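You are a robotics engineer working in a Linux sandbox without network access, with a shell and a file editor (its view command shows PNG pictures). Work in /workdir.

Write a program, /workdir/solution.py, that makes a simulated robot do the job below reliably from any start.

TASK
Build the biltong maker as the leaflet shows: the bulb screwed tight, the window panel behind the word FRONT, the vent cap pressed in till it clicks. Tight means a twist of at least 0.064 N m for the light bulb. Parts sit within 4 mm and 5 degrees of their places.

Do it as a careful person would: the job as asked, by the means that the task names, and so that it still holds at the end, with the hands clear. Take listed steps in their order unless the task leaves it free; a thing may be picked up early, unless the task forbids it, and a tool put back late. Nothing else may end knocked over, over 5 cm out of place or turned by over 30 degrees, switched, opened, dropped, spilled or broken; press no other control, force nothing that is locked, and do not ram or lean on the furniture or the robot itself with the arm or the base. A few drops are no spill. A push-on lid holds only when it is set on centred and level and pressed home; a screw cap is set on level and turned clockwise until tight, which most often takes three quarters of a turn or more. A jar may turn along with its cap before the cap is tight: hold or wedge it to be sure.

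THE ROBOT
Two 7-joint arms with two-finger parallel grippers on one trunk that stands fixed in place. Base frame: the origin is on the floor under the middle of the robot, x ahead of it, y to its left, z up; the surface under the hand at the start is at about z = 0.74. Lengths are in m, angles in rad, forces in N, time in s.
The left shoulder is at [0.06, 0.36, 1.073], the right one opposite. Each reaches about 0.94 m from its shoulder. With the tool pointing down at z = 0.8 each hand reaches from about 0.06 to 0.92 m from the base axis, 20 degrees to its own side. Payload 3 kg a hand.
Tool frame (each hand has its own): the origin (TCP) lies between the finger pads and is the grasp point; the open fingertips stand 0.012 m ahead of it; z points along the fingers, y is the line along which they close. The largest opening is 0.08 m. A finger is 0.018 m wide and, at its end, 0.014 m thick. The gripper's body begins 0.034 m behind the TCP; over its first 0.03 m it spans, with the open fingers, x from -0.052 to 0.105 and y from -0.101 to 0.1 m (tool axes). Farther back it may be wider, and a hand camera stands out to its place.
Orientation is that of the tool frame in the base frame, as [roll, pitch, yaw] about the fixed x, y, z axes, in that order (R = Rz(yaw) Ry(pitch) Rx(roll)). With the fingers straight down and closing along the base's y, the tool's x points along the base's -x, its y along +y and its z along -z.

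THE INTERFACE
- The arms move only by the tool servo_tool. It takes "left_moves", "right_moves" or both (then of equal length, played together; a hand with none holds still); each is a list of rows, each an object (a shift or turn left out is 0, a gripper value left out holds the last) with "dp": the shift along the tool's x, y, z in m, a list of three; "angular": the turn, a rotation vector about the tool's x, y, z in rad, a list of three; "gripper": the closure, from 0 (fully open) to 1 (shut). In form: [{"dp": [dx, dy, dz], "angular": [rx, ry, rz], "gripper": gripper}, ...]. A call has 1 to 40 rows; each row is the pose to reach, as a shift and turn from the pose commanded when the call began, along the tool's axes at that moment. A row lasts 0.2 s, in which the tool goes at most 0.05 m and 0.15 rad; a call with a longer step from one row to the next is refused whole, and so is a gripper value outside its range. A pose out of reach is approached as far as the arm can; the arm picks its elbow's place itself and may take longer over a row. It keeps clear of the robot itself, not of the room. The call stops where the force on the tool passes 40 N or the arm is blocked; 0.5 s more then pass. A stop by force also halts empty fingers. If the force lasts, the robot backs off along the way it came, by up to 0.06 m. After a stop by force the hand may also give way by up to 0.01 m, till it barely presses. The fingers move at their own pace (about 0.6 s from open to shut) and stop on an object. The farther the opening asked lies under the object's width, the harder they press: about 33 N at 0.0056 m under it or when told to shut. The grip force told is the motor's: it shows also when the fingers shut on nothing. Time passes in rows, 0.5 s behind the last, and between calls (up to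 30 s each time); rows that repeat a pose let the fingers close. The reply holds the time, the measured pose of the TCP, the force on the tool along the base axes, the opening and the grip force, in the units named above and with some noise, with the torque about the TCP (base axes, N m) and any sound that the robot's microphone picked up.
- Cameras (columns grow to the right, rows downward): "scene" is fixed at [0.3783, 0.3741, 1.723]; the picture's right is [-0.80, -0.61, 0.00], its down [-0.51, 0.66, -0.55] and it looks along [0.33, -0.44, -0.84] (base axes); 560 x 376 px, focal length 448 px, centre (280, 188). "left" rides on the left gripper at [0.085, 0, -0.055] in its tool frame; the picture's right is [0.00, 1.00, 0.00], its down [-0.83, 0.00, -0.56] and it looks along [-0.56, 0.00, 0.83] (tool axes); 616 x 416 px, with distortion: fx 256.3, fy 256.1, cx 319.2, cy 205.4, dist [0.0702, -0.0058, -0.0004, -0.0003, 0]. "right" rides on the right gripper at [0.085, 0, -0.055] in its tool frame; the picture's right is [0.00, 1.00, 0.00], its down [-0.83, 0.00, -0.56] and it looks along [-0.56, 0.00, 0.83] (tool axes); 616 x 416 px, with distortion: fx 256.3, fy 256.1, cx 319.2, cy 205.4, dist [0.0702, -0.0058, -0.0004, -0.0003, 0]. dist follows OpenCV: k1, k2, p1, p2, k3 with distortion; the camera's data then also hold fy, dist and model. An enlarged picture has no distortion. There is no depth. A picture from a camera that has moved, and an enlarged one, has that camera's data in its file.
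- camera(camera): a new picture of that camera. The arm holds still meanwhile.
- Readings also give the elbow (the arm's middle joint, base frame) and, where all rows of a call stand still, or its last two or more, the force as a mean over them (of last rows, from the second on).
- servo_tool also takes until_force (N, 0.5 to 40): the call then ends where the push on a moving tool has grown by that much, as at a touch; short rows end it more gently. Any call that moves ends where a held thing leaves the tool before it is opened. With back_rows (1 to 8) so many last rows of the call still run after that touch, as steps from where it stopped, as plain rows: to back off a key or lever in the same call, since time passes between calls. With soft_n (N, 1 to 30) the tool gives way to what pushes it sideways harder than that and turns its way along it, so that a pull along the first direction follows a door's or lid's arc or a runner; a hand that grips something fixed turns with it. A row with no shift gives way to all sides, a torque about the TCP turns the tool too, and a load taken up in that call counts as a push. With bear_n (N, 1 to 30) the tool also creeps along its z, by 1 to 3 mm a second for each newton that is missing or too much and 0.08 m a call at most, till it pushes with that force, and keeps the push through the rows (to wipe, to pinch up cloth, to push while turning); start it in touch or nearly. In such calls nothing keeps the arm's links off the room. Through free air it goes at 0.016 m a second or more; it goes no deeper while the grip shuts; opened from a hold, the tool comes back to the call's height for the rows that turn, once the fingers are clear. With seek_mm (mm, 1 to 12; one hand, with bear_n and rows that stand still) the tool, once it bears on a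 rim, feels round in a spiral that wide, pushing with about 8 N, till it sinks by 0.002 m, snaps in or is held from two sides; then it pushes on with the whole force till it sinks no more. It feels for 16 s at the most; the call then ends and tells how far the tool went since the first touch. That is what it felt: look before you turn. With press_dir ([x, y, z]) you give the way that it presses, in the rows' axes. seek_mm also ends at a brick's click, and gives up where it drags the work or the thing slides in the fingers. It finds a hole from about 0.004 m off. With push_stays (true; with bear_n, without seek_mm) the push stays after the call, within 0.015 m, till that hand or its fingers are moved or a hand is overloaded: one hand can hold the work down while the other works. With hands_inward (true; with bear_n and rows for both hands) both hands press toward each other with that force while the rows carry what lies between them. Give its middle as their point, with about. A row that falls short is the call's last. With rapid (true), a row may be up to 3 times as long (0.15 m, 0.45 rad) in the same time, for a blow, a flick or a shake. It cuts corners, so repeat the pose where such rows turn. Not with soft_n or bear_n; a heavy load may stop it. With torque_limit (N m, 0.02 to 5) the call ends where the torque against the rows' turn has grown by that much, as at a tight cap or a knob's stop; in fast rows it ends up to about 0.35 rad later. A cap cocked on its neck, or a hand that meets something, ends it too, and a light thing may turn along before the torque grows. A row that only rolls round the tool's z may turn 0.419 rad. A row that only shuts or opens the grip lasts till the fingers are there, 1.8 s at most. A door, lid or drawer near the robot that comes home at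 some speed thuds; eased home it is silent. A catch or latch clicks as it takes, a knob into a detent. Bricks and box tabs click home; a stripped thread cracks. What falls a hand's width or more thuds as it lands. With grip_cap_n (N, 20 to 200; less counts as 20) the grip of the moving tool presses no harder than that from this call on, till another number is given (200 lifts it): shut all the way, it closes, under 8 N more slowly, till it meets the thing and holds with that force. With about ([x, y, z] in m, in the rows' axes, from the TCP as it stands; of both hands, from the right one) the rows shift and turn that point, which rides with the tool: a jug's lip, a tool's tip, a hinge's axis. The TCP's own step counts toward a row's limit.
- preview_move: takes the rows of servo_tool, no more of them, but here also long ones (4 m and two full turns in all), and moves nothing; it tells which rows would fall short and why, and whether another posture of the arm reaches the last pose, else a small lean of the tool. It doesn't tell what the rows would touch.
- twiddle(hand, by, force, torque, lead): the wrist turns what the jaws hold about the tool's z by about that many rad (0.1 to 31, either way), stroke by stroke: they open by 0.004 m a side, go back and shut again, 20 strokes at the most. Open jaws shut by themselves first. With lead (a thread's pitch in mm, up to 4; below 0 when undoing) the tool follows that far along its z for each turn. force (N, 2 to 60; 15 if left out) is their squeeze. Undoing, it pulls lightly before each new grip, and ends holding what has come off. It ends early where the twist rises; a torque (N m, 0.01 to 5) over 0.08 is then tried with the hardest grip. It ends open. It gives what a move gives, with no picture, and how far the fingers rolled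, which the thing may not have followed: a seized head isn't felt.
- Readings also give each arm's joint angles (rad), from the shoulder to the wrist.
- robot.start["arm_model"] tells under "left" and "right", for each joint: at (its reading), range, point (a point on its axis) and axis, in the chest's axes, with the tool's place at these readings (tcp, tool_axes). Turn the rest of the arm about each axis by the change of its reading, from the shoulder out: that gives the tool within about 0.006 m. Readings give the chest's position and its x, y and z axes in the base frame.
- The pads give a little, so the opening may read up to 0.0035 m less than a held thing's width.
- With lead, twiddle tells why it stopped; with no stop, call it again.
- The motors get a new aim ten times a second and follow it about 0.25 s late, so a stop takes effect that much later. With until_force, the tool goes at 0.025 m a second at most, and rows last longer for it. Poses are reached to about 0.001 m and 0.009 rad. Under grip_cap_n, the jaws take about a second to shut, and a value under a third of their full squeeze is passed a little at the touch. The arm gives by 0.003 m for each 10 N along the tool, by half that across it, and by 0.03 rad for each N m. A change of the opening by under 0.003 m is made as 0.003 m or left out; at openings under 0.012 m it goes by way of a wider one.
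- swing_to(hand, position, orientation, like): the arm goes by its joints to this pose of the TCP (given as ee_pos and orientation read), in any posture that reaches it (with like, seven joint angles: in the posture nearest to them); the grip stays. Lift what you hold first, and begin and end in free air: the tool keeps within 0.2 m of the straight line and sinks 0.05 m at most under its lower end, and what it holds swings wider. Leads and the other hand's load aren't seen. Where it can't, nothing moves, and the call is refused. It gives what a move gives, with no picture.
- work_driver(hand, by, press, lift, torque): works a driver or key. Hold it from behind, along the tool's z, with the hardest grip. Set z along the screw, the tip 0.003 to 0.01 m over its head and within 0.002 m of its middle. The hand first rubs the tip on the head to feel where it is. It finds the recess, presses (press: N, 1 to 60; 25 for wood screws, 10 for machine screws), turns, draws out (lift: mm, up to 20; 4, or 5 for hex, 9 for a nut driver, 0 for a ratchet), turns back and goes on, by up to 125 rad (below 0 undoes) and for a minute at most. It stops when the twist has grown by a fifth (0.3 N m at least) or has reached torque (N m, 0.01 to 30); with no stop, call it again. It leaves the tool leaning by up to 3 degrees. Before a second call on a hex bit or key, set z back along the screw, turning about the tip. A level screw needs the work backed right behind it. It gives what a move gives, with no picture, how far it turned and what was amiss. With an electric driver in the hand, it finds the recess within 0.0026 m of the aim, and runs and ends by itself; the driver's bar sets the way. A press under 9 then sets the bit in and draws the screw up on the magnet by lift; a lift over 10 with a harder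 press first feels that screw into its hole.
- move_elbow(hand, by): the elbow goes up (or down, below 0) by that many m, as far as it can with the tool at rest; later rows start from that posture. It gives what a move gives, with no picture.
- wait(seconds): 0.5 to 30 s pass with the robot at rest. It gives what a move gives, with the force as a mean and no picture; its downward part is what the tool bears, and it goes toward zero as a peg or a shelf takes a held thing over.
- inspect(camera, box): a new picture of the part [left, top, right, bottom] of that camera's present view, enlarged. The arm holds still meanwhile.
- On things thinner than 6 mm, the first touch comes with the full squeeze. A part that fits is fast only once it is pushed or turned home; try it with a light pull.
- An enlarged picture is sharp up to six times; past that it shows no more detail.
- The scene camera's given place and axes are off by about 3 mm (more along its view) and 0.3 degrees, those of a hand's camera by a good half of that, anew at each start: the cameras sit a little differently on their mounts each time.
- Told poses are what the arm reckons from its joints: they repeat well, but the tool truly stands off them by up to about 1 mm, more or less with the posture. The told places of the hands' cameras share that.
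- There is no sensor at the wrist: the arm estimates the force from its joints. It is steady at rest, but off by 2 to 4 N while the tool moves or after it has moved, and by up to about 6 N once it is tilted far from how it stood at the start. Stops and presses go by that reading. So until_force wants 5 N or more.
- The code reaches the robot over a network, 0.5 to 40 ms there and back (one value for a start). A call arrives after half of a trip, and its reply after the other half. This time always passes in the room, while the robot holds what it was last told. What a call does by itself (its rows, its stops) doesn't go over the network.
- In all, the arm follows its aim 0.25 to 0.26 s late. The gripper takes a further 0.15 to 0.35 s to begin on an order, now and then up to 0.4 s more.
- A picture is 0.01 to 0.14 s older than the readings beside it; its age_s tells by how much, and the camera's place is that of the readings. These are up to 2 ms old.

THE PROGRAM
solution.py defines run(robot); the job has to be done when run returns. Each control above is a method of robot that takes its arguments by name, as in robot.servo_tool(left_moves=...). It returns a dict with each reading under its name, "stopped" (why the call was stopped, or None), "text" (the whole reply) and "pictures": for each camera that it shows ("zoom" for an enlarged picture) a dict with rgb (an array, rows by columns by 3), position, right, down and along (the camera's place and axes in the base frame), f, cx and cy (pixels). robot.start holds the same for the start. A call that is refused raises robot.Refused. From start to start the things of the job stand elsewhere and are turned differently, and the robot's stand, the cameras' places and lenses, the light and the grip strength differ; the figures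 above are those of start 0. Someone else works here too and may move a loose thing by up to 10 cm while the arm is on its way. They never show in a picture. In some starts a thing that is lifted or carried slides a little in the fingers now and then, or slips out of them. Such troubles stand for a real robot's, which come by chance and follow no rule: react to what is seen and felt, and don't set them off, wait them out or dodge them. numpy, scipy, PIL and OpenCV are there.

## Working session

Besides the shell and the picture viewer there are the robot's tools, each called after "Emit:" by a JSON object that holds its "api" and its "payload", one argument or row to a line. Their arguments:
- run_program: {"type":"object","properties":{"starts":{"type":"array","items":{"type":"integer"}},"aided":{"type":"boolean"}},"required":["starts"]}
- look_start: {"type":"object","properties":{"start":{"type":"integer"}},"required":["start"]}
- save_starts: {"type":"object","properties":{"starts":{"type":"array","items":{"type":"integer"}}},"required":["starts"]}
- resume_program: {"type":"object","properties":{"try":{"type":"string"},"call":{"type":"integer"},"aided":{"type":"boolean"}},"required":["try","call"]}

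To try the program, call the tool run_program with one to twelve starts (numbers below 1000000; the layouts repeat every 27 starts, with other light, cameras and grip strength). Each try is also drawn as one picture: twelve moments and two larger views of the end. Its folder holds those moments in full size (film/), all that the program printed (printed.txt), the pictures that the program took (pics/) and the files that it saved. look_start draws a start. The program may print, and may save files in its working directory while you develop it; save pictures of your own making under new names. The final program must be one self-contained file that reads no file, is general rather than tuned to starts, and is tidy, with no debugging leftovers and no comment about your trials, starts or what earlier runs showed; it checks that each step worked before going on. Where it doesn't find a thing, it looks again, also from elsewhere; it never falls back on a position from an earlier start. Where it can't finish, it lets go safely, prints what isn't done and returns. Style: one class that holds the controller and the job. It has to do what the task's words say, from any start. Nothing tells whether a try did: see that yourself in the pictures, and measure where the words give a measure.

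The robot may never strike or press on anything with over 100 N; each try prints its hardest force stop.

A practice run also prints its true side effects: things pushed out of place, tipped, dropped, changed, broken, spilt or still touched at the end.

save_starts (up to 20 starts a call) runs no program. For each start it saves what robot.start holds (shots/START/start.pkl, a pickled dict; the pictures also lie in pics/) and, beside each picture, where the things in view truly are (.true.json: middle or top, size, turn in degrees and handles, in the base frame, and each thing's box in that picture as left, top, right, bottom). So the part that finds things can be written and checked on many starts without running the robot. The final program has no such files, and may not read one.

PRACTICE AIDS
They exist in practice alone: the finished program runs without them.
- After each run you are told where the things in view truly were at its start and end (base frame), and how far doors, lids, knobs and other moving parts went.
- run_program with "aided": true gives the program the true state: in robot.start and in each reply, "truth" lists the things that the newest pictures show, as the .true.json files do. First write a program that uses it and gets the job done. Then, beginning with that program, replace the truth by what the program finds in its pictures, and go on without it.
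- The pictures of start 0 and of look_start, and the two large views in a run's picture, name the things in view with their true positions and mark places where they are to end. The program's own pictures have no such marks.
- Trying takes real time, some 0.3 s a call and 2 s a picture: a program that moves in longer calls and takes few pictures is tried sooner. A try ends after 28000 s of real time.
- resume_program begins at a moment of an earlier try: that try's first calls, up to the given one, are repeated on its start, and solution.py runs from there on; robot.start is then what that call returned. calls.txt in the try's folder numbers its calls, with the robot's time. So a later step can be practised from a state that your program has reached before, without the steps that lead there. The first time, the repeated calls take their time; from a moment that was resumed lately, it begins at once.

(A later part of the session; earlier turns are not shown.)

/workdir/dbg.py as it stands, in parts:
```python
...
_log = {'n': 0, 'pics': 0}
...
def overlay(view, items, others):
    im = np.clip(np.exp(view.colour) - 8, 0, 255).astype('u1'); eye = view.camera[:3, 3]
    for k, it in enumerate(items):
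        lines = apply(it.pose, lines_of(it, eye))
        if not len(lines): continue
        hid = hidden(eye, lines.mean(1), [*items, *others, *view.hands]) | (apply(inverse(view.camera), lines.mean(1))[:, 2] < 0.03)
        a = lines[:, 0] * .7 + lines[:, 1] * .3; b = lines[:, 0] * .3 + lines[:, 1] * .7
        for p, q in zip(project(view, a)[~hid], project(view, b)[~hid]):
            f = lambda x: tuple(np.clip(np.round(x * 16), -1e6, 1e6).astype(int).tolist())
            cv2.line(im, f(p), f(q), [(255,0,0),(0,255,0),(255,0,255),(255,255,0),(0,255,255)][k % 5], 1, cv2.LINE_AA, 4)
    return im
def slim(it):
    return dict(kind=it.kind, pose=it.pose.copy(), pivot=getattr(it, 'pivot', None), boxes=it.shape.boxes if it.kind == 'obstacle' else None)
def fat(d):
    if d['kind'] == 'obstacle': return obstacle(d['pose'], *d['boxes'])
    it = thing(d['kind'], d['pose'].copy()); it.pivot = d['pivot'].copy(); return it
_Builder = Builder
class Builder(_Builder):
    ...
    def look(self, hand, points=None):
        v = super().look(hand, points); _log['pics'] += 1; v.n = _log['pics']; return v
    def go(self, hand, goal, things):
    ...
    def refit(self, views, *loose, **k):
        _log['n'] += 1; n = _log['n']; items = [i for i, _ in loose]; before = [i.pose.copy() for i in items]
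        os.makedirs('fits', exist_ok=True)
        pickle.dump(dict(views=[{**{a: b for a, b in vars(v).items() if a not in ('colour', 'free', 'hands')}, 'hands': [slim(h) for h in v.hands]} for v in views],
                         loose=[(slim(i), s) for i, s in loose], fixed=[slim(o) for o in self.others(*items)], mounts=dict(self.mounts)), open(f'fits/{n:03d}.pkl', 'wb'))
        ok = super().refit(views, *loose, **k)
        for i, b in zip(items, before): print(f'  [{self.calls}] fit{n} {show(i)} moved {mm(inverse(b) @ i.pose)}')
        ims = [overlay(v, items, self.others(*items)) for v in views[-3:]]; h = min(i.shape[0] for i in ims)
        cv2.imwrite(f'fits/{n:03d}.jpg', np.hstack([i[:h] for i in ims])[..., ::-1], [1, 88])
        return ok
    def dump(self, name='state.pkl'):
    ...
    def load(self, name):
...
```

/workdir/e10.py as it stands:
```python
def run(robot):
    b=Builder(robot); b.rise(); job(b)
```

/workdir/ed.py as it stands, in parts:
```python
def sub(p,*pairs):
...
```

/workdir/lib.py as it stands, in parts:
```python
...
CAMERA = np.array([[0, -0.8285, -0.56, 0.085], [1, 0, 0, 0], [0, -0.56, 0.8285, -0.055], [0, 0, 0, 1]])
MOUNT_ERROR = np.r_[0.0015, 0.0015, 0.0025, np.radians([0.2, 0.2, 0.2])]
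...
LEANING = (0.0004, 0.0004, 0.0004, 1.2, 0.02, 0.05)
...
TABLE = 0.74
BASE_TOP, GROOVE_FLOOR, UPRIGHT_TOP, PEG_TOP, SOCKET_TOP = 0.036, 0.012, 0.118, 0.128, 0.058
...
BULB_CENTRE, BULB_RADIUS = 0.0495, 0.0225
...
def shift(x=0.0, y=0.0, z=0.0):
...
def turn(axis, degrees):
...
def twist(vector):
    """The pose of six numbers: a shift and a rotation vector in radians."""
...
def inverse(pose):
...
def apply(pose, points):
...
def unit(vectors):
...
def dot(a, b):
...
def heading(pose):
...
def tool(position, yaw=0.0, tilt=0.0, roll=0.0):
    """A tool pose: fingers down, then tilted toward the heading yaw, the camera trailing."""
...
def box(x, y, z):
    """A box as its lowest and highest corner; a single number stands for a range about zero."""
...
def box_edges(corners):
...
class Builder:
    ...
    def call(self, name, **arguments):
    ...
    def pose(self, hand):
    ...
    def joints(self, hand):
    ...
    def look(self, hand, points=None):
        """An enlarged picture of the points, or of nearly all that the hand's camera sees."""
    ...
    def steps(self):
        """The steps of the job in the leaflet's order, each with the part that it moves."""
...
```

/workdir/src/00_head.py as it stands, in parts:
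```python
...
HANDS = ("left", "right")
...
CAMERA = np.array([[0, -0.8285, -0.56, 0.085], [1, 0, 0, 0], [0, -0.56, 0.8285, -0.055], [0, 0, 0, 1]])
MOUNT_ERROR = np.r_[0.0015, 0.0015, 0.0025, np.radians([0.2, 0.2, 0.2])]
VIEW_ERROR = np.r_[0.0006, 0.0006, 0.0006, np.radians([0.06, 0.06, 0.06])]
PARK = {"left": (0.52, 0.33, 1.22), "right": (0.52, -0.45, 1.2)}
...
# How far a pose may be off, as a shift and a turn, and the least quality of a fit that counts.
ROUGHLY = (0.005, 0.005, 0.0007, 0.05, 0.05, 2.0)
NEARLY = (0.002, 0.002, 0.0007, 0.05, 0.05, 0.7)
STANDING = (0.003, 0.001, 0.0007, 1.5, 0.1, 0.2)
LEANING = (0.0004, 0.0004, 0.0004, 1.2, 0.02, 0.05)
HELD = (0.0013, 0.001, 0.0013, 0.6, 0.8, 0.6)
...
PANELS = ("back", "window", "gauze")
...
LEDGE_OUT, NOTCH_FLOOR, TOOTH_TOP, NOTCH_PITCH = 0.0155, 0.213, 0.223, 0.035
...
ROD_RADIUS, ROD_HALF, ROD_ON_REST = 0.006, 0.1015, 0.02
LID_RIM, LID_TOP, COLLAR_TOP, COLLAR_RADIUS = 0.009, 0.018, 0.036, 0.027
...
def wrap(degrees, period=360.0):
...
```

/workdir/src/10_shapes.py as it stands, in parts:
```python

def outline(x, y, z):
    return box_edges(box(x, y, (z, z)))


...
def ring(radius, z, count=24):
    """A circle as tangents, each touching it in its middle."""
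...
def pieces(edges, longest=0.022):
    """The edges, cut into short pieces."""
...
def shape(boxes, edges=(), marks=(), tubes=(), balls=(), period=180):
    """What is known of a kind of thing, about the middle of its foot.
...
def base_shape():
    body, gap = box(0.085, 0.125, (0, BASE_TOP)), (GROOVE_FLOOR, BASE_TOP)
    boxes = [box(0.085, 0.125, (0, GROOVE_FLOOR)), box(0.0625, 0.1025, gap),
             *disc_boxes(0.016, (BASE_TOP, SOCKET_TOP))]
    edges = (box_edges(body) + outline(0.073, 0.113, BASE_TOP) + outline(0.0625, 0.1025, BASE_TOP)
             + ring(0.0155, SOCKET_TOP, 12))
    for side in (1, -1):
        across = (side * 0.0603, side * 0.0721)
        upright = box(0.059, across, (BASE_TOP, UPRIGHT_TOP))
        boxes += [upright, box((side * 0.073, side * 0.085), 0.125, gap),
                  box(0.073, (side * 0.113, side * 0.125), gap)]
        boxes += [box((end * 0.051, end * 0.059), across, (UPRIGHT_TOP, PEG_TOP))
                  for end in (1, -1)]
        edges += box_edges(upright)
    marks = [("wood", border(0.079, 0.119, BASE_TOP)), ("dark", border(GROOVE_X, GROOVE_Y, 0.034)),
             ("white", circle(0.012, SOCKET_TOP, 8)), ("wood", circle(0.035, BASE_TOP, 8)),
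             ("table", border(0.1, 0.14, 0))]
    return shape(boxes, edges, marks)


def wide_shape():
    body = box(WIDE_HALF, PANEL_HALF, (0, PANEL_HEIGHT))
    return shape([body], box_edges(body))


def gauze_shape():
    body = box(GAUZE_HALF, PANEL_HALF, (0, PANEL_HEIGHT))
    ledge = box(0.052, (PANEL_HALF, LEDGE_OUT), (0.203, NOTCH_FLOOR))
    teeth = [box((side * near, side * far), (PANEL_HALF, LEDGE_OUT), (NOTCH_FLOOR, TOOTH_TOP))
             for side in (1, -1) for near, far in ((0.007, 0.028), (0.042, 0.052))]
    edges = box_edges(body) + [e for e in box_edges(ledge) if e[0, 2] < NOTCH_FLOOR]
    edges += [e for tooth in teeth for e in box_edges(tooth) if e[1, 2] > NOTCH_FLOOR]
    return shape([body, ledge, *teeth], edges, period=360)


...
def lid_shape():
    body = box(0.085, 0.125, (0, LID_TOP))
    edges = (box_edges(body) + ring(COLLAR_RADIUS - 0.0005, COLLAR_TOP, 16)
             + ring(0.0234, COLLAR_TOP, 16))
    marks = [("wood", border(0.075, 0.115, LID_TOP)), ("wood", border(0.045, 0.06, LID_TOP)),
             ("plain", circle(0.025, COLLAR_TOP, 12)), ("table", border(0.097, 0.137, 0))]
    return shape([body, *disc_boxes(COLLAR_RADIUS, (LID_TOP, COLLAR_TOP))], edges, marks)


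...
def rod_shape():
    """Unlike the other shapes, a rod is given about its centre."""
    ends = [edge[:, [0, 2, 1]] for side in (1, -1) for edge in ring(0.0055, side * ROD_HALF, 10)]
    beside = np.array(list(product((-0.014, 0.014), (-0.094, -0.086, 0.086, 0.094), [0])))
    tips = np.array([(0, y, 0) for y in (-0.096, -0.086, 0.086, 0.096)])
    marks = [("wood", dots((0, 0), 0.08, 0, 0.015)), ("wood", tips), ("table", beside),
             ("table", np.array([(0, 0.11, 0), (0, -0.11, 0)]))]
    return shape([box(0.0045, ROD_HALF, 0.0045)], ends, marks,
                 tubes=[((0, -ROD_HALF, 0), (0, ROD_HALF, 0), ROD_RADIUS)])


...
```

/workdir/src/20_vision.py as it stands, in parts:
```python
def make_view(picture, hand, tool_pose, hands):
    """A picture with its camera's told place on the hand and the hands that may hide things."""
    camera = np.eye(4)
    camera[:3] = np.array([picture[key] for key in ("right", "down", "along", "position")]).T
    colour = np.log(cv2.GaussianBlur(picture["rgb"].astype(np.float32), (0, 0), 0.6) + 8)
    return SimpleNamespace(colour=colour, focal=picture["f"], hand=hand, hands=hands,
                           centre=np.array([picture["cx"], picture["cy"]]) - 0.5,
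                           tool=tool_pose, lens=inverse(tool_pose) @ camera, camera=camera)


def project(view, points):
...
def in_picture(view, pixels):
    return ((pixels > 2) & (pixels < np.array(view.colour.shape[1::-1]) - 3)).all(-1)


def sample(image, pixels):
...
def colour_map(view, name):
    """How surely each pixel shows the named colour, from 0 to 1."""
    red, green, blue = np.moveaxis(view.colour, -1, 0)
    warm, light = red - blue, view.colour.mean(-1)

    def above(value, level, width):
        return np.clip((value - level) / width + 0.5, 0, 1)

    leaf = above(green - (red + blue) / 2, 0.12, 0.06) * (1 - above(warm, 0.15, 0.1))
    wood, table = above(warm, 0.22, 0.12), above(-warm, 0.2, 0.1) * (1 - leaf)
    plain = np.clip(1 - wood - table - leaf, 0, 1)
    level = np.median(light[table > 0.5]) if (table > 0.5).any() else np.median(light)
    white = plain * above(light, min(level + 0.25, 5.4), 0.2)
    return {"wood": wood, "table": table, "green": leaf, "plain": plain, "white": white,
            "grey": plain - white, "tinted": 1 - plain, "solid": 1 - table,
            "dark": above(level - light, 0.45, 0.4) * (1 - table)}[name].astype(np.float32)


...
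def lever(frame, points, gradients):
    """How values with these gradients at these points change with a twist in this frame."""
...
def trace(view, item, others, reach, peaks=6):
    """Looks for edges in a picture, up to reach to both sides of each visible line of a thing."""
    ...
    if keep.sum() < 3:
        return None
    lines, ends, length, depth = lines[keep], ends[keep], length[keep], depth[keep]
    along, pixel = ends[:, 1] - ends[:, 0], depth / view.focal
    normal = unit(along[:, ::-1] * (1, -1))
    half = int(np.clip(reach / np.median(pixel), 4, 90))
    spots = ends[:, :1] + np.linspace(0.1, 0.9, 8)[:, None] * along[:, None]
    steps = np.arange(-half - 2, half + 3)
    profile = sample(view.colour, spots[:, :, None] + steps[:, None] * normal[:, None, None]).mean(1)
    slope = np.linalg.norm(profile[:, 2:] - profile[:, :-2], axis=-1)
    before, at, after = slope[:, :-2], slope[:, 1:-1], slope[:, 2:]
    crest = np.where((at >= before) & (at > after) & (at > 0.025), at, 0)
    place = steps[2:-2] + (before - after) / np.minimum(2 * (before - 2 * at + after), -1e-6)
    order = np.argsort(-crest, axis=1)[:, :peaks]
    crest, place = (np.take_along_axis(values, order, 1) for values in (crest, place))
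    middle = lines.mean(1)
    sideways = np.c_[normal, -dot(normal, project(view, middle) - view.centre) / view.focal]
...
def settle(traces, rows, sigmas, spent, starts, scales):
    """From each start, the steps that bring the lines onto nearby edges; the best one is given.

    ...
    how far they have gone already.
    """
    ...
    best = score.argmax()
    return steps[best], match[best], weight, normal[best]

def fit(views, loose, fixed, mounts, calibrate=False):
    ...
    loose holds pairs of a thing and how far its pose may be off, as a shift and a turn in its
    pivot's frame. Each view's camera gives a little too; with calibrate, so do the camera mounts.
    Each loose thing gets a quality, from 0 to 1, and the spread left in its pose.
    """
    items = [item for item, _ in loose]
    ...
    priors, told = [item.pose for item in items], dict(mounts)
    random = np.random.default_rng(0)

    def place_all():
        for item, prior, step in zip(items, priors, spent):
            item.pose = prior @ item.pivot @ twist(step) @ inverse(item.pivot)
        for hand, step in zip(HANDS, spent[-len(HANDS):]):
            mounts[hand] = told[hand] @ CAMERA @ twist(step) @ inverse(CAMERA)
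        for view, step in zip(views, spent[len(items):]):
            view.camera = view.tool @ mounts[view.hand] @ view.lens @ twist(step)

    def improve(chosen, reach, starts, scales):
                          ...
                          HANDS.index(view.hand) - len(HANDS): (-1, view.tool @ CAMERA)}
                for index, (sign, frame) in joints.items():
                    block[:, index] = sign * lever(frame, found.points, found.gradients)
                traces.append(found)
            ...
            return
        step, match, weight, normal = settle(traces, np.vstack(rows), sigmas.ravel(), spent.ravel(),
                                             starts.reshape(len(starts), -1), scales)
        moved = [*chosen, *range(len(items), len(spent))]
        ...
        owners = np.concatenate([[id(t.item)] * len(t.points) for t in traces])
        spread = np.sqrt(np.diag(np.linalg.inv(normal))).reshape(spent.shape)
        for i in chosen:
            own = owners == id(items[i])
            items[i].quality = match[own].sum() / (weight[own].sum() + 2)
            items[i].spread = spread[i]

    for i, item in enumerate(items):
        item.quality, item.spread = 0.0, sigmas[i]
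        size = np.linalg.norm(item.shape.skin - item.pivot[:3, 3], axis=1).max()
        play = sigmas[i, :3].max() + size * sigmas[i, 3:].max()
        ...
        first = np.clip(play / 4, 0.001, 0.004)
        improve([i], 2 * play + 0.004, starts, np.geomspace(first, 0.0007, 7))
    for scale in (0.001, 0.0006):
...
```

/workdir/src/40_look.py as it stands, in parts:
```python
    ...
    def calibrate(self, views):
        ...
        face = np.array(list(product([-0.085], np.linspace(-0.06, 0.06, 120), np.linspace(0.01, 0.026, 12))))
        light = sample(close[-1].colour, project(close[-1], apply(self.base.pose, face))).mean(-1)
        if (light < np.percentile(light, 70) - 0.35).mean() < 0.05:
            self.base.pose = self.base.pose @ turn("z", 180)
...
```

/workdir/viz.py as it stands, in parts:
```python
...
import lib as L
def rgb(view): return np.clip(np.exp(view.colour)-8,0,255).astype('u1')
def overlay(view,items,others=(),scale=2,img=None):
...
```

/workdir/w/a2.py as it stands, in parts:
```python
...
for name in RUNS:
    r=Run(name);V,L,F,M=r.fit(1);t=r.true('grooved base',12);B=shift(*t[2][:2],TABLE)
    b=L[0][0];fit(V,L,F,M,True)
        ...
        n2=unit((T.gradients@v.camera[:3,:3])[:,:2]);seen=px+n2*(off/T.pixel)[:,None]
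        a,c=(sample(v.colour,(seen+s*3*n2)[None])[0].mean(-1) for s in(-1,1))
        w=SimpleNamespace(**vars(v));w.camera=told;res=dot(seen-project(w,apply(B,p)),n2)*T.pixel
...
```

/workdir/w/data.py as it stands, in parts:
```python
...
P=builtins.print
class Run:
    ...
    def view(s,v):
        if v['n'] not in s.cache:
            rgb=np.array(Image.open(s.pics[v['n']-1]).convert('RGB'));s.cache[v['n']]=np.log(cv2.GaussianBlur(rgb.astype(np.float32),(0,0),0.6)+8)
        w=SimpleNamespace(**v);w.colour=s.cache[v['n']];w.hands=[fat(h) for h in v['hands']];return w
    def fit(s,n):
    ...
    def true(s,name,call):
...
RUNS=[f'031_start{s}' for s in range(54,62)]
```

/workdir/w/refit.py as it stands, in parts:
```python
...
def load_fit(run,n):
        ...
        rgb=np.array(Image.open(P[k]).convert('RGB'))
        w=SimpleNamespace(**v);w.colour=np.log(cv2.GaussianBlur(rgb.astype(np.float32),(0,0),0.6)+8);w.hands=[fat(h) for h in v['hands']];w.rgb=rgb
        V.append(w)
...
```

```bash
cd /workdir && cp -r src w/src_031 && python3 - <<'E'
from ed import *
sub('src/20_vision.py',
("""    profile = sample(view.colour, spots[:, :, None] + steps[:, None] * normal[:, None, None]).mean(1)
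    slope = np.linalg.norm(profile[:, 2:] - profile[:, :-2], axis=-1)
    before, at, after = slope[:, :-2], slope[:, 1:-1], slope[:, 2:]
    crest = np.where((at >= before) & (at > after) & (at > 0.025), at, 0)
""","""    profile = sample(view.light, spots[:, :, None] + steps[:, None] * normal[:, None, None]).mean(1)
    slope = np.linalg.norm(profile[:, 2:] - profile[:, :-2], axis=-1)
    before, at, after = slope[:, :-2], slope[:, 1:-1], slope[:, 2:]
    contrast = np.linalg.norm(np.log(profile[:, 3:-1] / profile[:, 1:-3]), axis=-1)
    crest = np.where((at >= before) & (at > after) & (contrast > 0.025), contrast, 0)
"""),
("""    colour = np.log(cv2.GaussianBlur(picture["rgb"].astype(np.float32), (0, 0), 0.6) + 8)
    return SimpleNamespace(colour=colour,""","""    light = cv2.GaussianBlur(picture["rgb"].astype(np.float32), (0, 0), 0.6) + 8
    return SimpleNamespace(light=light,"""),
("view.colour.shape","view.light.shape"),
("""    red, green, blue = np.moveaxis(view.colour, -1, 0)
    warm, light = red - blue, view.colour.mean(-1)
""","""    red, green, blue = np.log(np.moveaxis(view.light, -1, 0))
    warm, light = red - blue, (red + green + blue) / 3
"""))
sub('src/40_look.py',("""        light = sample(close[-1].colour, project(close[-1], apply(self.base.pose, face))).mean(-1)
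        if (light < np.percentile(light, 70) - 0.35).mean() < 0.05:""","""        light = sample(close[-1].light, project(close[-1], apply(self.base.pose, face))).mean(-1)
        if (light < 0.7 * np.percentile(light, 70)).mean() < 0.05:"""))
sub('dbg.py',("np.exp(view.colour) - 8","view.light - 8"),("('colour', 'free', 'hands')","('light', 'free', 'hands')"),
("v.n = _log['pics']; return v","v.n = _log['pics']; v.truth = self.now.get('truth'); return v"),
("pivot=getattr(it, 'pivot', None),","pivot=getattr(it, 'pivot', None), seat=getattr(it, 'seat', None),"),
("it.pivot = d['pivot'].copy(); return it","it.pivot = d['pivot'].copy(); it.seat = d.get('seat'); return it"))
sub('viz.py',("np.exp(view.colour)-8","view.light-8"))
sub('w/data.py',("np.log(cv2.GaussianBlur(rgb.astype(np.float32),(0,0),0.6)+8)","cv2.GaussianBlur(rgb.astype(np.float32),(0,0),0.6)+8"),("w.colour=","w.light="))
sub('w/refit.py',("w.colour=np.log(cv2.GaussianBlur(rgb.astype(np.float32),(0,0),0.6)+8)","w.light=cv2.GaussianBlur(rgb.astype(np.float32),(0,0),0.6)+8"))
sub('w/a2.py',("sample(v.colour,(seen+s*3*n2)[None])[0].mean(-1)","np.log(sample(v.light,(seen+s*3*n2)[None])[0].mean(-1))"))
E
./build.sh e10.py; cd w; python3 a2.py | grep -v mount
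```

```text
n 11510 rms 0.2246497654370821
('contrast',) -0.28691986607745945 0.02586949835225296
('edge', 'socket') [ 0.15 -0.14] [0.02 0.16] 853
('edge', 'x', 102.5, 36.0) [-0.21 -0.11] [0.05 0.17] 498
('edge', 'x', 113.0, 36.0) [-0.3  0.2] [0.05 0.17] 688
('edge', 'x', 125.0, 0.0) [-0.12 -0.19] [0.08 0.31] 245
('edge', 'x', 125.0, 36.0) [-0.19  0.08] [0.05 0.17] 889
('edge', 'x', 60.3, 118.0) [-0.03 -1.03] [0.03 0.16] 756
('edge', 'x', 60.3, 36.0) [-0.22  0.81] [0.04 0.18] 654
('edge', 'x', 72.1, 118.0) [-0.33 -0.86] [0.03 0.16] 614
('edge', 'x', 72.1, 36.0) [-0.26  0.59] [0.14 0.35] 203
('edge', 'y', 59.0, 118.0) [-0.66 -0.66] [0.08 0.19] 99
('edge', 'y', 59.0, 36.0) [-0.09  0.82] [0.07 0.21] 110
('edge', 'y', 62.5, 36.0) [-0.13 -0.11] [0.03 0.16] 1024
('edge', 'y', 73.0, 36.0) [-0.37  0.18] [0.03 0.16] 1205
('edge', 'y', 85.0, 0.0) [-0.09  1.12] [0.05 0.19] 520
('edge', 'y', 85.0, 36.0) [-0.14  0.12] [0.04 0.16] 1397
('edge', 'z', 59.0, 60.3) [-0.23 -0.08] [0.03 0.03] 890
('edge', 'z', 59.0, 72.1) [-0.19 -0.39] [0.04 0.04] 609
('edge', 'z', 85.0, 125.0) [-0.3  -0.34] [0.07 0.08] 256
view rms [0.33 0.44 0.43 0.04 0.03 0.03] mean [ 0.01  0.   -0.    0.   -0.   -0.  ]
```

```bash
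cd /workdir && python3 - <<'E'
from ed import *
sub('src/20_vision.py',
("slope = np.linalg.norm(profile[:, 2:] - profile[:, :-2], axis=-1)","slope = np.linalg.norm(profile[:, 2:] ** 1.5 - profile[:, :-2] ** 1.5, axis=-1)"),
("""    pivot's frame. Each view's camera gives a little too; with calibrate, so do the camera mounts.
    Each loose thing gets a quality, from 0 to 1, and the spread left in its pose.
""","""    pivot's frame; if the base is among them, the parts built into it go along with it. Each view's
    camera gives a little too; with calibrate, so do the camera mounts. Each loose thing gets a
    quality, from 0 to 1.
"""),
("""    random = np.random.default_rng(0)

    def place_all():
        for item, prior, step in zip(items, priors, spent):
            item.pose = prior @ item.pivot @ twist(step) @ inverse(item.pivot)
""","""    random = np.random.default_rng(0)
    base = next((i for i, item in enumerate(items) if item.kind == "base"), None)
    riders = [i for i, item in enumerate(items) if item.seat is not None and base is not None]

    def place_all():
        for item, prior, step in zip(items, priors, spent):
            item.pose = prior @ item.pivot @ twist(step) @ inverse(item.pivot)
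        for i in riders:
            items[i].pose = items[base].pose @ inverse(priors[base]) @ items[i].pose
"""),
("""                for index, (sign, frame) in joints.items():
""","""                if i in riders and base in chosen:
                    joints[base] = 1, items[base].pose @ items[base].pivot
                for index, (sign, frame) in joints.items():
"""),
("""        spread = np.sqrt(np.diag(np.linalg.inv(normal))).reshape(spent.shape)
""",""),("            items[i].spread = spread[i]\n",""),
("step, match, weight, normal = settle(traces, np.vstack(rows), sigmas.ravel(), spent.ravel(),\n                                             starts","step, match, weight = settle(traces, np.vstack(rows), sigmas.ravel(), spent.ravel(),\n                                     starts"),
("return steps[best], match[best], weight, normal[best]","return steps[best], match[best], weight"),
("""    for i, item in enumerate(items):
        item.quality, item.spread = 0.0, sigmas[i]
""","""    for i, item in sorted(enumerate(items), key=lambda pair: pair[0] != base and pair[0] not in riders):
        item.quality = 0.0
"""),
("improve([i], 2 * play","improve([i, *riders] if i == base else [i], 2 * play"),
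)
sub('src/10_shapes.py',("""    body, gap = box(0.085, 0.125, (0, BASE_TOP)), (GROOVE_FLOOR, BASE_TOP)
""","""    gap = GROOVE_FLOOR, BASE_TOP
"""),("""    edges = (box_edges(body) + outline(0.073, 0.113, BASE_TOP) + outline(0.0625, 0.1025, BASE_TOP)
             + ring(0.0155, SOCKET_TOP, 12))""","""    edges = (box_edges(box(0.0848, 0.1248, (0.0008, BASE_TOP))) + ring(0.0157, SOCKET_TOP, 12)
             + outline(0.0726, 0.1127, BASE_TOP) + outline(0.0624, 0.1023, BASE_TOP))"""),
("        edges += box_edges(upright)\n","        edges += box_edges(box(0.0588, (side * 0.0602, side * 0.0718), (0.0367, 0.117)))\n"),
("""        upright = box(0.059, across, (BASE_TOP, UPRIGHT_TOP))
        boxes += [upright, box((side * 0.073, side * 0.085), 0.125, gap),
""","""        boxes += [box(0.059, across, (BASE_TOP, UPRIGHT_TOP)),
                  box((side * 0.073, side * 0.085), 0.125, gap),
"""))
E
./build.sh e10.py; cd w; cat > a3.py <<'E'
"edge residuals of all kinds over all logged fits"
from data import *
import scipy.sparse as sp,scipy.sparse.linalg as sl
from multiprocessing import Pool
def seat_up(L,F):
    "old logs have no seats: guess them"
    base=[i for i,_ in L if i.kind=='base']
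    for i,s in L:
        if base and s==LEANING and i.seat is None: i.seat=np.eye(4)
def gather(name):
    r=Run(name);out=[];seen_sets=set();M=None
    for n in sorted(r.call):
        V,L,F,M0=r.fit(n);ns=tuple(v.n for v in V)
        if ns in seen_sets or (n>1 and len(V)>4): continue
        seen_sets.add(ns);seat_up(L,F);M=M or M0;items=[i for i,_ in L]
        fit(V,L,F,M,n==1)
        for m,b in enumerate(items):
            if b.quality<.3: continue
            form=b.shape;mid=form.pieces.mean(1);dirs=unit(form.pieces[:,1]-form.pieces[:,0])
            if b.kind=='base': pose=shift(*b.pose[:2,3],TABLE)@turn('z',heading(b.pose))
            else: pose=b.pose
            for v in V:
                T=trace(v,b,F+[o for o in items if o is not b],0.003)
                if T is None: continue
                told=v.tool@v.lens
                k=(T.strength/(1+(T.offsets/np.hypot(.0006,.7*T.pixel)[:,None])**2)**2).argmax(1);I=np.arange(len(k));off=T.offsets[I,k];st=T.strength[I,k]
                p=apply(inverse(b.pose),T.points);px=project(v,T.points)
                n2=unit((T.gradients@v.camera[:3,:3])[:,:2]);seen=px+n2*(off/T.pixel)[:,None]
                w=SimpleNamespace(**vars(v));w.camera=told;res=dot(seen-project(w,apply(pose,p)),n2)*T.pixel
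                for i in I:
                    q=p[i];g=T.gradients[i];gl=g@b.pose[:3,:3];kind='wide' if b.kind in('back','window') else b.kind
                    j=np.linalg.norm(mid-q,axis=1).argmin() if len(mid) else None
                    if j is None or np.linalg.norm(mid[j]-q)>1e-5:
                        if kind=='bulb' and q[2]>.025: key,val=('ball',),[gl@unit(q-(0,0,BULB_CENTRE))]
                        elif kind=='rod': key,val=('tube',),[gl@unit(q*(1,0,1))]
                        else: key,val=('tube',),[gl@unit(q*(1,1,0))]
                    elif kind=='rod': key,val=('end',),[gl@unit(q*(1,0,1)),gl[1]*np.sign(q[1])]
                    elif kind in('base','lid','cap') and np.hypot(*q[:2])<.03: key,val=('ring',round(np.hypot(*q[:2])*1e3,1),round(q[2]*1e3,1)),[gl[:2]@unit(q[:2]),gl[2]]
                    else:
                        ax=np.abs(dirs[j]).argmax();sg=np.sign(q)*1.;sg[2]=1
                        if kind=='gauze': sg[1]=1
                        o=[m for m in range(3) if m!=ax];key,val=('xyz'[ax],*np.round((q*sg)[o]*1e3,1).tolist()),(gl*sg)[o]
                    good=st[i]>.3 and abs(off[i])<.0008+T.pixel[i]
                    d=[(('view',name,v.n),-lever(told,T.points[i:i+1],g[None])[0],np.r_[[.0004]*3,[.0007]*3]),
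                       (('mount',name,v.hand),-lever(v.tool@CAMERA,T.points[i:i+1],g[None])[0],MOUNT_ERROR),
                       (('item',name,n,m),lever(pose,T.points[i:i+1],g[None])[0],np.r_[.003,.003,1e-5,1e-5,1e-5,.02] if kind=='base' else np.r_[[.002]*3,[.01]*3]),
                       (('edge',kind,*key),val,.0007)]
                    out.append((d,res[i],np.hypot(.0002,.3*T.pixel[i])/np.sqrt(T.weight[i]*max(st[i],.01)),good))
    return out
if __name__=='__main__':
    runs=sys.argv[1:] or RUNS
    rows=sum(Pool(2).map(gather,runs),[]);keys={};N=0;ii,jj,vv=[],[],[];cnt={}
    for d,_,_,good in rows: c=cnt.setdefault(d[-1][0],[0,0]);c[0]+=1;c[1]+=good
    rows=[r for r in rows if r[3]]
    for i,(d,_,_,_) in enumerate(rows):
        for k,vals,s in d:
            if k not in keys: keys[k]=(N,len(vals),np.broadcast_to(s,len(vals)));N+=len(vals)
            ii+=[i]*len(vals);jj+=range(keys[k][0],keys[k][0]+len(vals));vv+=list(vals)
    A=sp.csr_matrix((vv,(ii,jj)));y=np.array([r[1] for r in rows]);s=np.array([r[2] for r in rows]);pr=np.concatenate([v[2] for v in keys.values()]);w=np.ones(len(y))
    for it in range(6):
        W=sp.diags(w/s**2);x=sl.spsolve((A.T@W@A+sp.diags(pr**-2.)).tocsc(),A.T@W@y);e=(y-A@x)/s;w=1/(1+e**2)
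    P('n',len(y),'rms',np.median(np.abs(e)))
    for k in sorted(keys,key=str):
        o,n,_=keys[k]
        if k[0]=='edge' and cnt[k][1]>40: P(*k[1:],np.round(x[o:o+n]*1e3,1),cnt[k][0],f'{cnt[k][1]/cnt[k][0]:.2f}')
    E=np.array([x[o:o+6] for k,(o,n,_) in keys.items() if k[0]=='view']);P('view rms',np.round(E.std(0)*np.r_[[1e3]*3,[57.3]*3],2),'mean',np.round(E.mean(0)*np.r_[[1e3]*3,[57.3]*3],2))
    pickle.dump({k[1:]:CAMERA@twist(x[o:o+6])@inverse(CAMERA) for k,(o,n,_) in keys.items() if k[0]=='mount'},open('mounts.pkl','wb'))
E
export OMP_NUM_THREADS=1 OPENBLAS_NUM_THREADS=1; time python3 a3.py
```

```text
n 71043 rms 0.31730507276318926
base ring 15.7 58.0 [-0.  -0.3] 1418 0.99
base x 102.3 36.0 [ 0.  -0.1] 1338 1.00
base x 112.7 36.0 [-0.   0.2] 1887 0.99
base x 124.8 0.8 [ 0.2 -0.1] 1179 0.96
base x 124.8 36.0 [0.  0.1] 2655 0.99
base x 60.2 117.0 [0.1 0. ] 1364 0.99
base x 60.2 36.7 [-0. -0.] 1162 1.00
base x 71.8 117.0 [-0.   0.1] 1092 0.98
base x 71.8 36.7 [ 0.  -0.2] 914 0.94
base y 58.8 117.0 [0.4 0.6] 339 0.92
base y 58.8 36.7 [ 0.2 -0. ] 347 0.97
base y 62.4 36.0 [ 0.1 -0.3] 2712 0.97
base y 72.6 36.0 [0.1 0. ] 3920 0.99
base y 84.8 0.8 [0. 0.] 2668 0.96
base y 84.8 36.0 [ 0.2 -0.2] 5279 0.99
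base z 58.8 60.2 [-0.   0.1] 2317 0.94
base z 58.8 71.8 [-0. -0.] 2168 0.95
base z 84.8 124.8 [-0.1 -0. ] 1412 0.96
bulb ball [-0.2] 841 1.00
bulb tube [-0.1] 60 0.83
cap ring 25.5 23.5 [-0.1 -0.1] 636 0.96
cap ring 26.0 10.0 [-0.1 -0.2] 377 0.99
cap tube [0.1] 44 1.00
gauze x -4.5 -0.0 [-0.3  0.3] 77 1.00
gauze x -4.5 235.0 [ 0.3 -0.7] 1685 0.96
gauze x 15.5 203.0 [-0.1 -0. ] 450 0.90
gauze x 15.5 223.0 [-0.1  0.1] 948 0.96
gauze x 4.5 0.0 [-0.2  0.5] 213 0.96
gauze x 4.5 203.0 [-0.3  0.6] 312 1.00
gauze x 4.5 223.0 [-0.2 -0. ] 682 0.98
gauze x 4.5 235.0 [-0.2 -0.8] 1679 0.99
gauze y 28.0 223.0 [0.2 0.3] 416 0.97
gauze y 42.0 223.0 [-0.1  0.2] 393 0.95
gauze y 52.0 203.0 [ 0. -0.] 105 0.96
gauze y 52.0 223.0 [-0.2  0.4] 363 0.96
gauze y 62.0 0.0 [0.  0.3] 54 0.98
gauze y 62.0 235.0 [-0.  -0.6] 521 0.89
gauze y 7.0 223.0 [-0.2  0.2] 390 0.96
gauze z 28.0 15.5 [ 0.2 -0.1] 383 0.84
gauze z 28.0 4.5 [-0.1 -0.2] 199 0.79
gauze z 42.0 15.5 [-0.2  0. ] 236 0.91
gauze z 42.0 4.5 [ 0.3 -0.2] 214 0.89
gauze z 52.0 15.5 [-0.2 -0.1] 651 0.92
gauze z 52.0 4.5 [-0.2 -0.2] 314 0.88
gauze z 62.0 -4.5 [-0.2  0.1] 2188 0.93
gauze z 62.0 4.5 [-0.2 -0.2] 1989 0.93
gauze z 7.0 15.5 [-0.3 -0. ] 332 0.91
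gauze z 7.0 4.5 [-0.1 -0.3] 229 0.79
lid ring 23.4 36.0 [-0.7 -0.2] 945 0.94
lid ring 26.5 36.0 [-0.4 -0.1] 992 0.98
lid x 125.0 0.0 [-0.5  0.2] 279 0.82
lid x 125.0 18.0 [-0.  -0.3] 969 0.98
lid y 85.0 0.0 [-0.1  0.4] 790 0.92
lid y 85.0 18.0 [ 0.  -0.3] 1412 0.99
lid z 85.0 125.0 [-0.3 -0.1] 132 0.90
pan x 99.3 1.0 [ 0.2 -0.2] 71 0.94
pan x 99.5 18.0 [-0.1 -0.1] 199 0.99
pan y 49.3 1.0 [-0.1  0.5] 86 0.97
pan y 49.5 18.0 [-0.2  0.2] 666 0.96
rod end [ 0.1 -0.4] 1265 0.93
rod tube [-0.1] 2852 0.98
wide x 4.5 0.0 [ 0.  -0.1] 392 0.93
wide x 4.5 235.0 [-0.2 -0.3] 5607 0.97
wide y 111.5 235.0 [-0.1 -0.3] 484 0.93
wide z 111.5 4.5 [-0.2 -0.1] 5509 0.93
view rms [0.27 0.26 0.25 0.02 0.02 0.02] mean [ 0. -0. -0. -0. -0.  0.]
real	1m11.610s
user	1m48.032s
sys	0m3.384s
```

```bash
cd /workdir && python3 - <<'E'
from ed import *
sub('src/10_shapes.py',
("return shape([body], box_edges(body))","return shape([body], box_edges(inset(body, 0.0002)))"),
("edges = box_edges(body) + [e for e in box_edges(ledge) if e[0, 2] < NOTCH_FLOOR]","edges = box_edges(inset(body, (0.0002, 0.0002, 0.0006)))\n    edges += [e for e in box_edges(ledge) if e[0, 2] < NOTCH_FLOOR]"),
("""    edges = (box_edges(body) + ring(COLLAR_RADIUS - 0.0005, COLLAR_TOP, 16)
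             + ring(0.0234, COLLAR_TOP, 16))""","""    edges = box_edges(inset(body, 0.0002)) + ring(0.0261, COLLAR_TOP, 16) + ring(0.0227, COLLAR_TOP, 16)"""),
("ring(0.0055, side * ROD_HALF, 10)","ring(0.0056, side * (ROD_HALF - 0.0004), 10)"),
("\ndef outline(","def inset(corners, depth):\n    \"\"\"A box made smaller, as rounded edges make it look.\"\"\"\n    return corners + np.array([[1], [-1]]) * depth\n\n\ndef outline("))
sub('src/00_head.py',("ROUGHLY = (0.005, 0.005, 0.0007, 0.05, 0.05, 2.0)","ROUGHLY = (0.005, 0.005, 0.0002, 0.02, 0.02, 2.0)"),
("NEARLY = (0.002, 0.002, 0.0007, 0.05, 0.05, 0.7)","NEARLY = (0.0015, 0.0015, 0, 0, 0, 0.5)"),
("LEANING = (0.0004, 0.0004, 0.0004, 1.2, 0.02, 0.05)","LEANING = (0.001, 0.0004, 0.0003, 1.2, 0.05, 0.2)"),
("MOUNT_ERROR = np.r_[0.0015, 0.0015, 0.0025, np.radians([0.2, 0.2, 0.2])]","MOUNT_ERROR = np.r_[0.0013, 0.0013, 0.0025, np.radians([0.15, 0.15, 0.15])]"),
("VIEW_ERROR = np.r_[0.0006, 0.0006, 0.0006, np.radians([0.06, 0.06, 0.06])]","VIEW_ERROR = np.r_[0.0006, 0.0006, 0.0006, np.radians([0.05, 0.05, 0.05])]"))
E
./build.sh e10.py; cd w; cat > a4.py <<'E'
"replays the fits with the present code; base estimates old and new"
from data import *
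from multiprocessing import Pool
OLD_L=(0.0004,0.0004,0.0004,1.2,0.02,0.05);OLD_N=(0.002,0.002,0.0007,0.05,0.05,0.7)
def replay(name,best=False):
    r=Run(name);out=[];seen=set();M=None;B=None;old={}
    for l in r.log:
        m=re.match(r'\s*\[(\d+)\] fit(\d+) base \[(.*?)\] ypr \[(.*?)\]',l)
        if m: old[int(m[2])]=np.r_[np.fromstring(m[3],sep=' '),np.fromstring(m[4],sep=' ')[0]]
    for n in sorted(old):
        V,L,F,M0=r.fit(n);ns=tuple(v.n for v in V)
        if ns in seen: continue
        seen.add(ns);M=M or M0
        L=[(i,LEANING if s==OLD_L else NEARLY if s==OLD_N else ROUGHLY if s[0]==.005 else s) for i,s in L];b=[i for i,_ in L if i.kind=='base'][0]
        rough=[s for i,s in L if i is b][0]==ROUGHLY
        if B is not None:
            G=B@inverse(b.pose) if not rough else shift(z=TABLE-b.pose[2,3])
            for i,s in L:
                if s==LEANING: i.seat=np.eye(4)
                if s==LEANING or i is b: i.pose=G@i.pose
            for o in F:
                if o.kind in PANELS+('pan','bulb','rod') and np.abs(apply(inverse(b.pose),o.pose[:3,3])[:2]).max()<.115: o.pose=G@o.pose
        else: b.pose[2,3]=TABLE
        fit(V,L,F,M,n==1);B=b.pose.copy()
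        if n==1 and best: A=pickle.load(open('mounts.pkl','rb'));M={h:A[name,h] for h in HANDS}
        t=r.true('grooved base',r.call[n]+3);e=lambda p,y:np.r_[(p-np.r_[t[2][:2],TABLE])*1e3,wrap(y-t[3]-90,180)]
        out.append((n,L[0][0].kind,len(V),e(old[n][:3],old[n][3]),e(B[:3,3],heading(B)),[round(i.quality,2) for i,_ in L]))
    return out
if __name__=='__main__':
    best='-b' in sys.argv;runs=[a for a in sys.argv[1:] if a[0]!='-'] or RUNS
    for name,out in zip(runs,Pool(2).starmap(replay,[(r,best) for r in runs])):
        if len(runs)<3:
            for n,k,v,a,b,q in out: P(n,k,v,np.round(a,1),np.round(b,1),*q)
        a,b=(np.array([o[k] for o in out]) for k in(3,4));j=lambda x:np.round(np.sqrt((np.diff(x,axis=0)**2).mean(0)/2),2)
        P(name,'jitter old',j(a),'new',j(b),'mean old',np.round(a.mean(0),1),'new',np.round(b.mean(0),1))
E
export OMP_NUM_THREADS=1 OPENBLAS_NUM_THREADS=1; time python3 a4.py; python3 a4.py -b;  python3 a4.py 031_start54
```

```text
031_start54 jitter old [0.49 1.05 0.25 0.11] new [0.19 0.51 0.   0.06] mean old [ 0.1 -0.5  2.   0.2] new [-0.4 -0.4  0.   0.1]
031_start55 jitter old [0.33 0.34 0.2  0.1 ] new [0.28 0.25 0.   0.1 ] mean old [ 1.6 -0.2  0.9  0.4] new [ 1.5 -0.  -0.   0.4]
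031_start56 jitter old [0.24 0.36 0.16 0.13] new [0.23 0.29 0.   0.11] mean old [-1.   0.5  0.4 -0.4] new [-1.1  0.1 -0.  -0.4]
031_start57 jitter old [0.37 0.25 0.15 0.14] new [0.25 0.27 0.   0.07] mean old [-1.   1.5 -0.  -0.1] new [-1.2  1.2  0.  -0. ]
031_start58 jitter old [0.63 0.68 0.18 0.14] new [0.38 0.44 0.01 0.1 ] mean old [-0.5  0.6  1.   0.1] new [-0.5  0.2 -0.1  0.1]
031_start59 jitter old [0.75 0.63 0.3  0.12] new [0.61 0.45 0.   0.12] mean old [-2.6 -0.4  0.2 -0.2] new [-1.8 -0.8 -0.  -0.3]
031_start60 jitter old [0.25 0.26 0.15 0.11] new [0.27 0.3  0.   0.06] mean old [-0.   0.7  0.7 -0.1] new [-0.2  0.6  0.  -0.1]
031_start61 jitter old [0.44 0.63 0.35 0.14] new [0.37 0.51 0.02 0.1 ] mean old [-0.7  1.   0.4  0.3] new [-0.4  0.5 -0.1  0.3]
031_start54 jitter old [0.49 1.05 0.25 0.11] new [0.21 0.54 0.   0.06] mean old [ 0.1 -0.5  2.   0.2] new [-0.3 -0.5  0.   0.2]
031_start55 jitter old [0.33 0.34 0.2  0.1 ] new [0.31 0.24 0.   0.09] mean old [ 1.6 -0.2  0.9  0.4] new [ 1.5  0.2 -0.   0.4]
031_start56 jitter old [0.24 0.36 0.16 0.13] new [0.22 0.3  0.   0.1 ] mean old [-1.   0.5  0.4 -0.4] new [-1.1  0.1 -0.  -0.5]
031_start57 jitter old [0.37 0.25 0.15 0.14] new [0.23 0.19 0.   0.06] mean old [-1.   1.5 -0.  -0.1] new [-1.2  0.9  0.  -0.1]
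031_start58 jitter old [0.63 0.68 0.18 0.14] new [0.37 0.47 0.   0.09] mean old [-0.5  0.6  1.   0.1] new [-0.7  0.  -0.   0.1]
031_start59 jitter old [0.75 0.63 0.3  0.12] new [0.51 0.32 0.   0.11] mean old [-2.6 -0.4  0.2 -0.2] new [-1.7 -0.4 -0.  -0.3]
031_start60 jitter old [0.25 0.26 0.15 0.11] new [0.3  0.3  0.   0.07] mean old [-0.   0.7  0.7 -0.1] new [-0.3  0.2  0.1 -0.1]
031_start61 jitter old [0.44 0.63 0.35 0.14] new [0.3  0.42 0.02 0.08] mean old [-0.7  1.   0.4  0.3] new [-0.3  0.4 -0.1  0.3]
1 base 9 [ 0.8 -1.7 -0.6  0.1] [-0.3 -0.7  0.   0. ] 0.71
6 bulb 3 [ 1.6 -1.2 -0.9  0.1] [ 0.1 -0.3  0.   0.1] 0.47 0.69
7 bulb 3 [ 1.1 -1.5 -0.8  0.1] [-0.4 -0.4  0.   0.1] 0.48 0.7
8 bulb 3 [ 1.4 -1.7 -0.8  0.1] [-0.2 -0.4  0.   0.1] 0.5 0.68
9 bulb 2 [ 0.6 -2.1 -0.6  0.2] [-0.6 -1.   0.   0.2] 0.61 0.69
11 pan 3 [ 0.6 -3.4 -0.5  0.3] [-0.1 -2.2  0.   0.2] 0.33 0.69
13 pan 2 [ 0.5 -3.7  0.1  0.3] [-0.3 -2.3  0.   0.2] 0.57 0.69
15 back 3 [0.5 1.3 0.7 0.3] [-0.2  0.2  0.   0.2] 0.57 0.68
16 back 3 [0.4 2.  1.  0.3] [-0.2  0.7  0.   0.2] 0.62 0.68
17 back 3 [0.5 2.  1.1 0.3] [-0.2  0.8  0.   0.2] 0.62 0.68
18 back 2 [-0.2  2.8  1.1  0.2] [-0.4  1.4  0.   0.1] 0.56 0.62
20 window 3 [0.9 2.1 1.3 0.1] [-0.4  0.9  0.   0.2] 0.53 0.61
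21 window 3 [1.  2.  1.4 0.1] [-0.3  1.2  0.   0.2] 0.52 0.62
22 window 2 [-0.4  3.1  1.3 -0. ] [-1.1  1.7  0.   0.1] 0.58 0.56
25 gauze 3 [-1.   0.9  2.4  0.1] [-0.9 -0.2  0.   0.2] 0.54 0.56 0.57 0.52
26 gauze 2 [-2.4  1.8  3.   0. ] [-0.9  0.4  0.   0.2] 0.63 0.55 0.64 0.61
28 gauze 3 [-1.5 -0.8  3.2  0.2] [-0.7 -0.4  0.   0.1] 0.44 0.58 0.68 0.62
29 gauze 3 [-0.7 -1.2  3.8  0.2] [-0.5 -0.5  0.   0.1] 0.45 0.55 0.67 0.62
30 gauze 2 [-1.4  0.6  4.3  0.1] [-0.6 -0.3  0.  -0. ] 0.51 0.42 0.66 0.59
32 rod 2 [-0.9 -1.2  4.2  0.5] [-0.6 -1.   0.   0.3] 0.68 0.54 0.51 0.65
33 rod 2 [-1.  -2.1  4.1  0.6] [ 0.  -0.9  0.   0.1] 0.62 0.51 0.51 0.55
34 rod 4 [ 0.  -2.4  3.9  0.3] [ 0.  -1.1  0.   0.1] 0.65 0.44 0.51 0.51
36 rod 2 [-0.3 -2.4  3.7  0.5] [ 0.1 -1.4  0.   0.2] 0.6 0.54 0.51 0.59
37 rod 2 [ 0.1 -1.9  3.7  0.6] [-0.1 -1.   0.   0.2] 0.6 0.52 0.51 0.55
39 rod 2 [ 0.9 -2.9  3.6  0.6] [ 0.1 -1.6  0.   0.3] 0.6 0.45 0.46 0.47
41 rod 2 [ 1.2 -4.6  3.4  0.1] [-0.  -1.3  0.   0.2] 0.66 0.56 0.43 0.49
42 rod 4 [ 0.2 -0.6  3.   0.1] [-0.4 -0.7  0.   0.1] 0.68 0.39 0.55 0.57
44 rod 2 [-0.4  0.2  2.8  0.2] [-0.4 -0.1  0.   0.2] 0.63 0.49 0.51 0.56
45 rod 2 [-0.5  0.5  2.7  0.3] [-0.3 -0.5  0.   0.2] 0.6 0.54 0.52 0.55
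47 lid 3 [0.4 0.5 2.7 0.1] [-0.3 -0.3  0.   0.2] 0.5 0.62 0.52 0.54 0.61 0.67
48 lid 2 [-0.2  0.5  2.5  0. ] [-0.7 -0.1  0.   0.1] 0.59 0.69 0.0 0.53 0.0 0.0
49 lid 4 [-0.3 -0.8  1.9  0.1] [-0.8 -1.2  0.   0.1] 0.61 0.49 0.25 0.58 0.57 0.0
51 cap 3 [ 0.  -0.8  1.9  0.1] [-0.7 -1.4  0.   0.1] 0.35 0.67 0.51
53 cap 2 [ 1.1 -0.7  1.9  0.2] [-0.7 -1.2  0.   0.1] 0.57 0.61 0.5
031_start54 jitter old [0.49 1.05 0.25 0.11] new [0.19 0.51 0.   0.06] mean old [ 0.1 -0.5  2.   0.2] new [-0.4 -0.4  0.   0.1]
real	0m36.473s
user	1m3.877s
sys	0m1.980s
```

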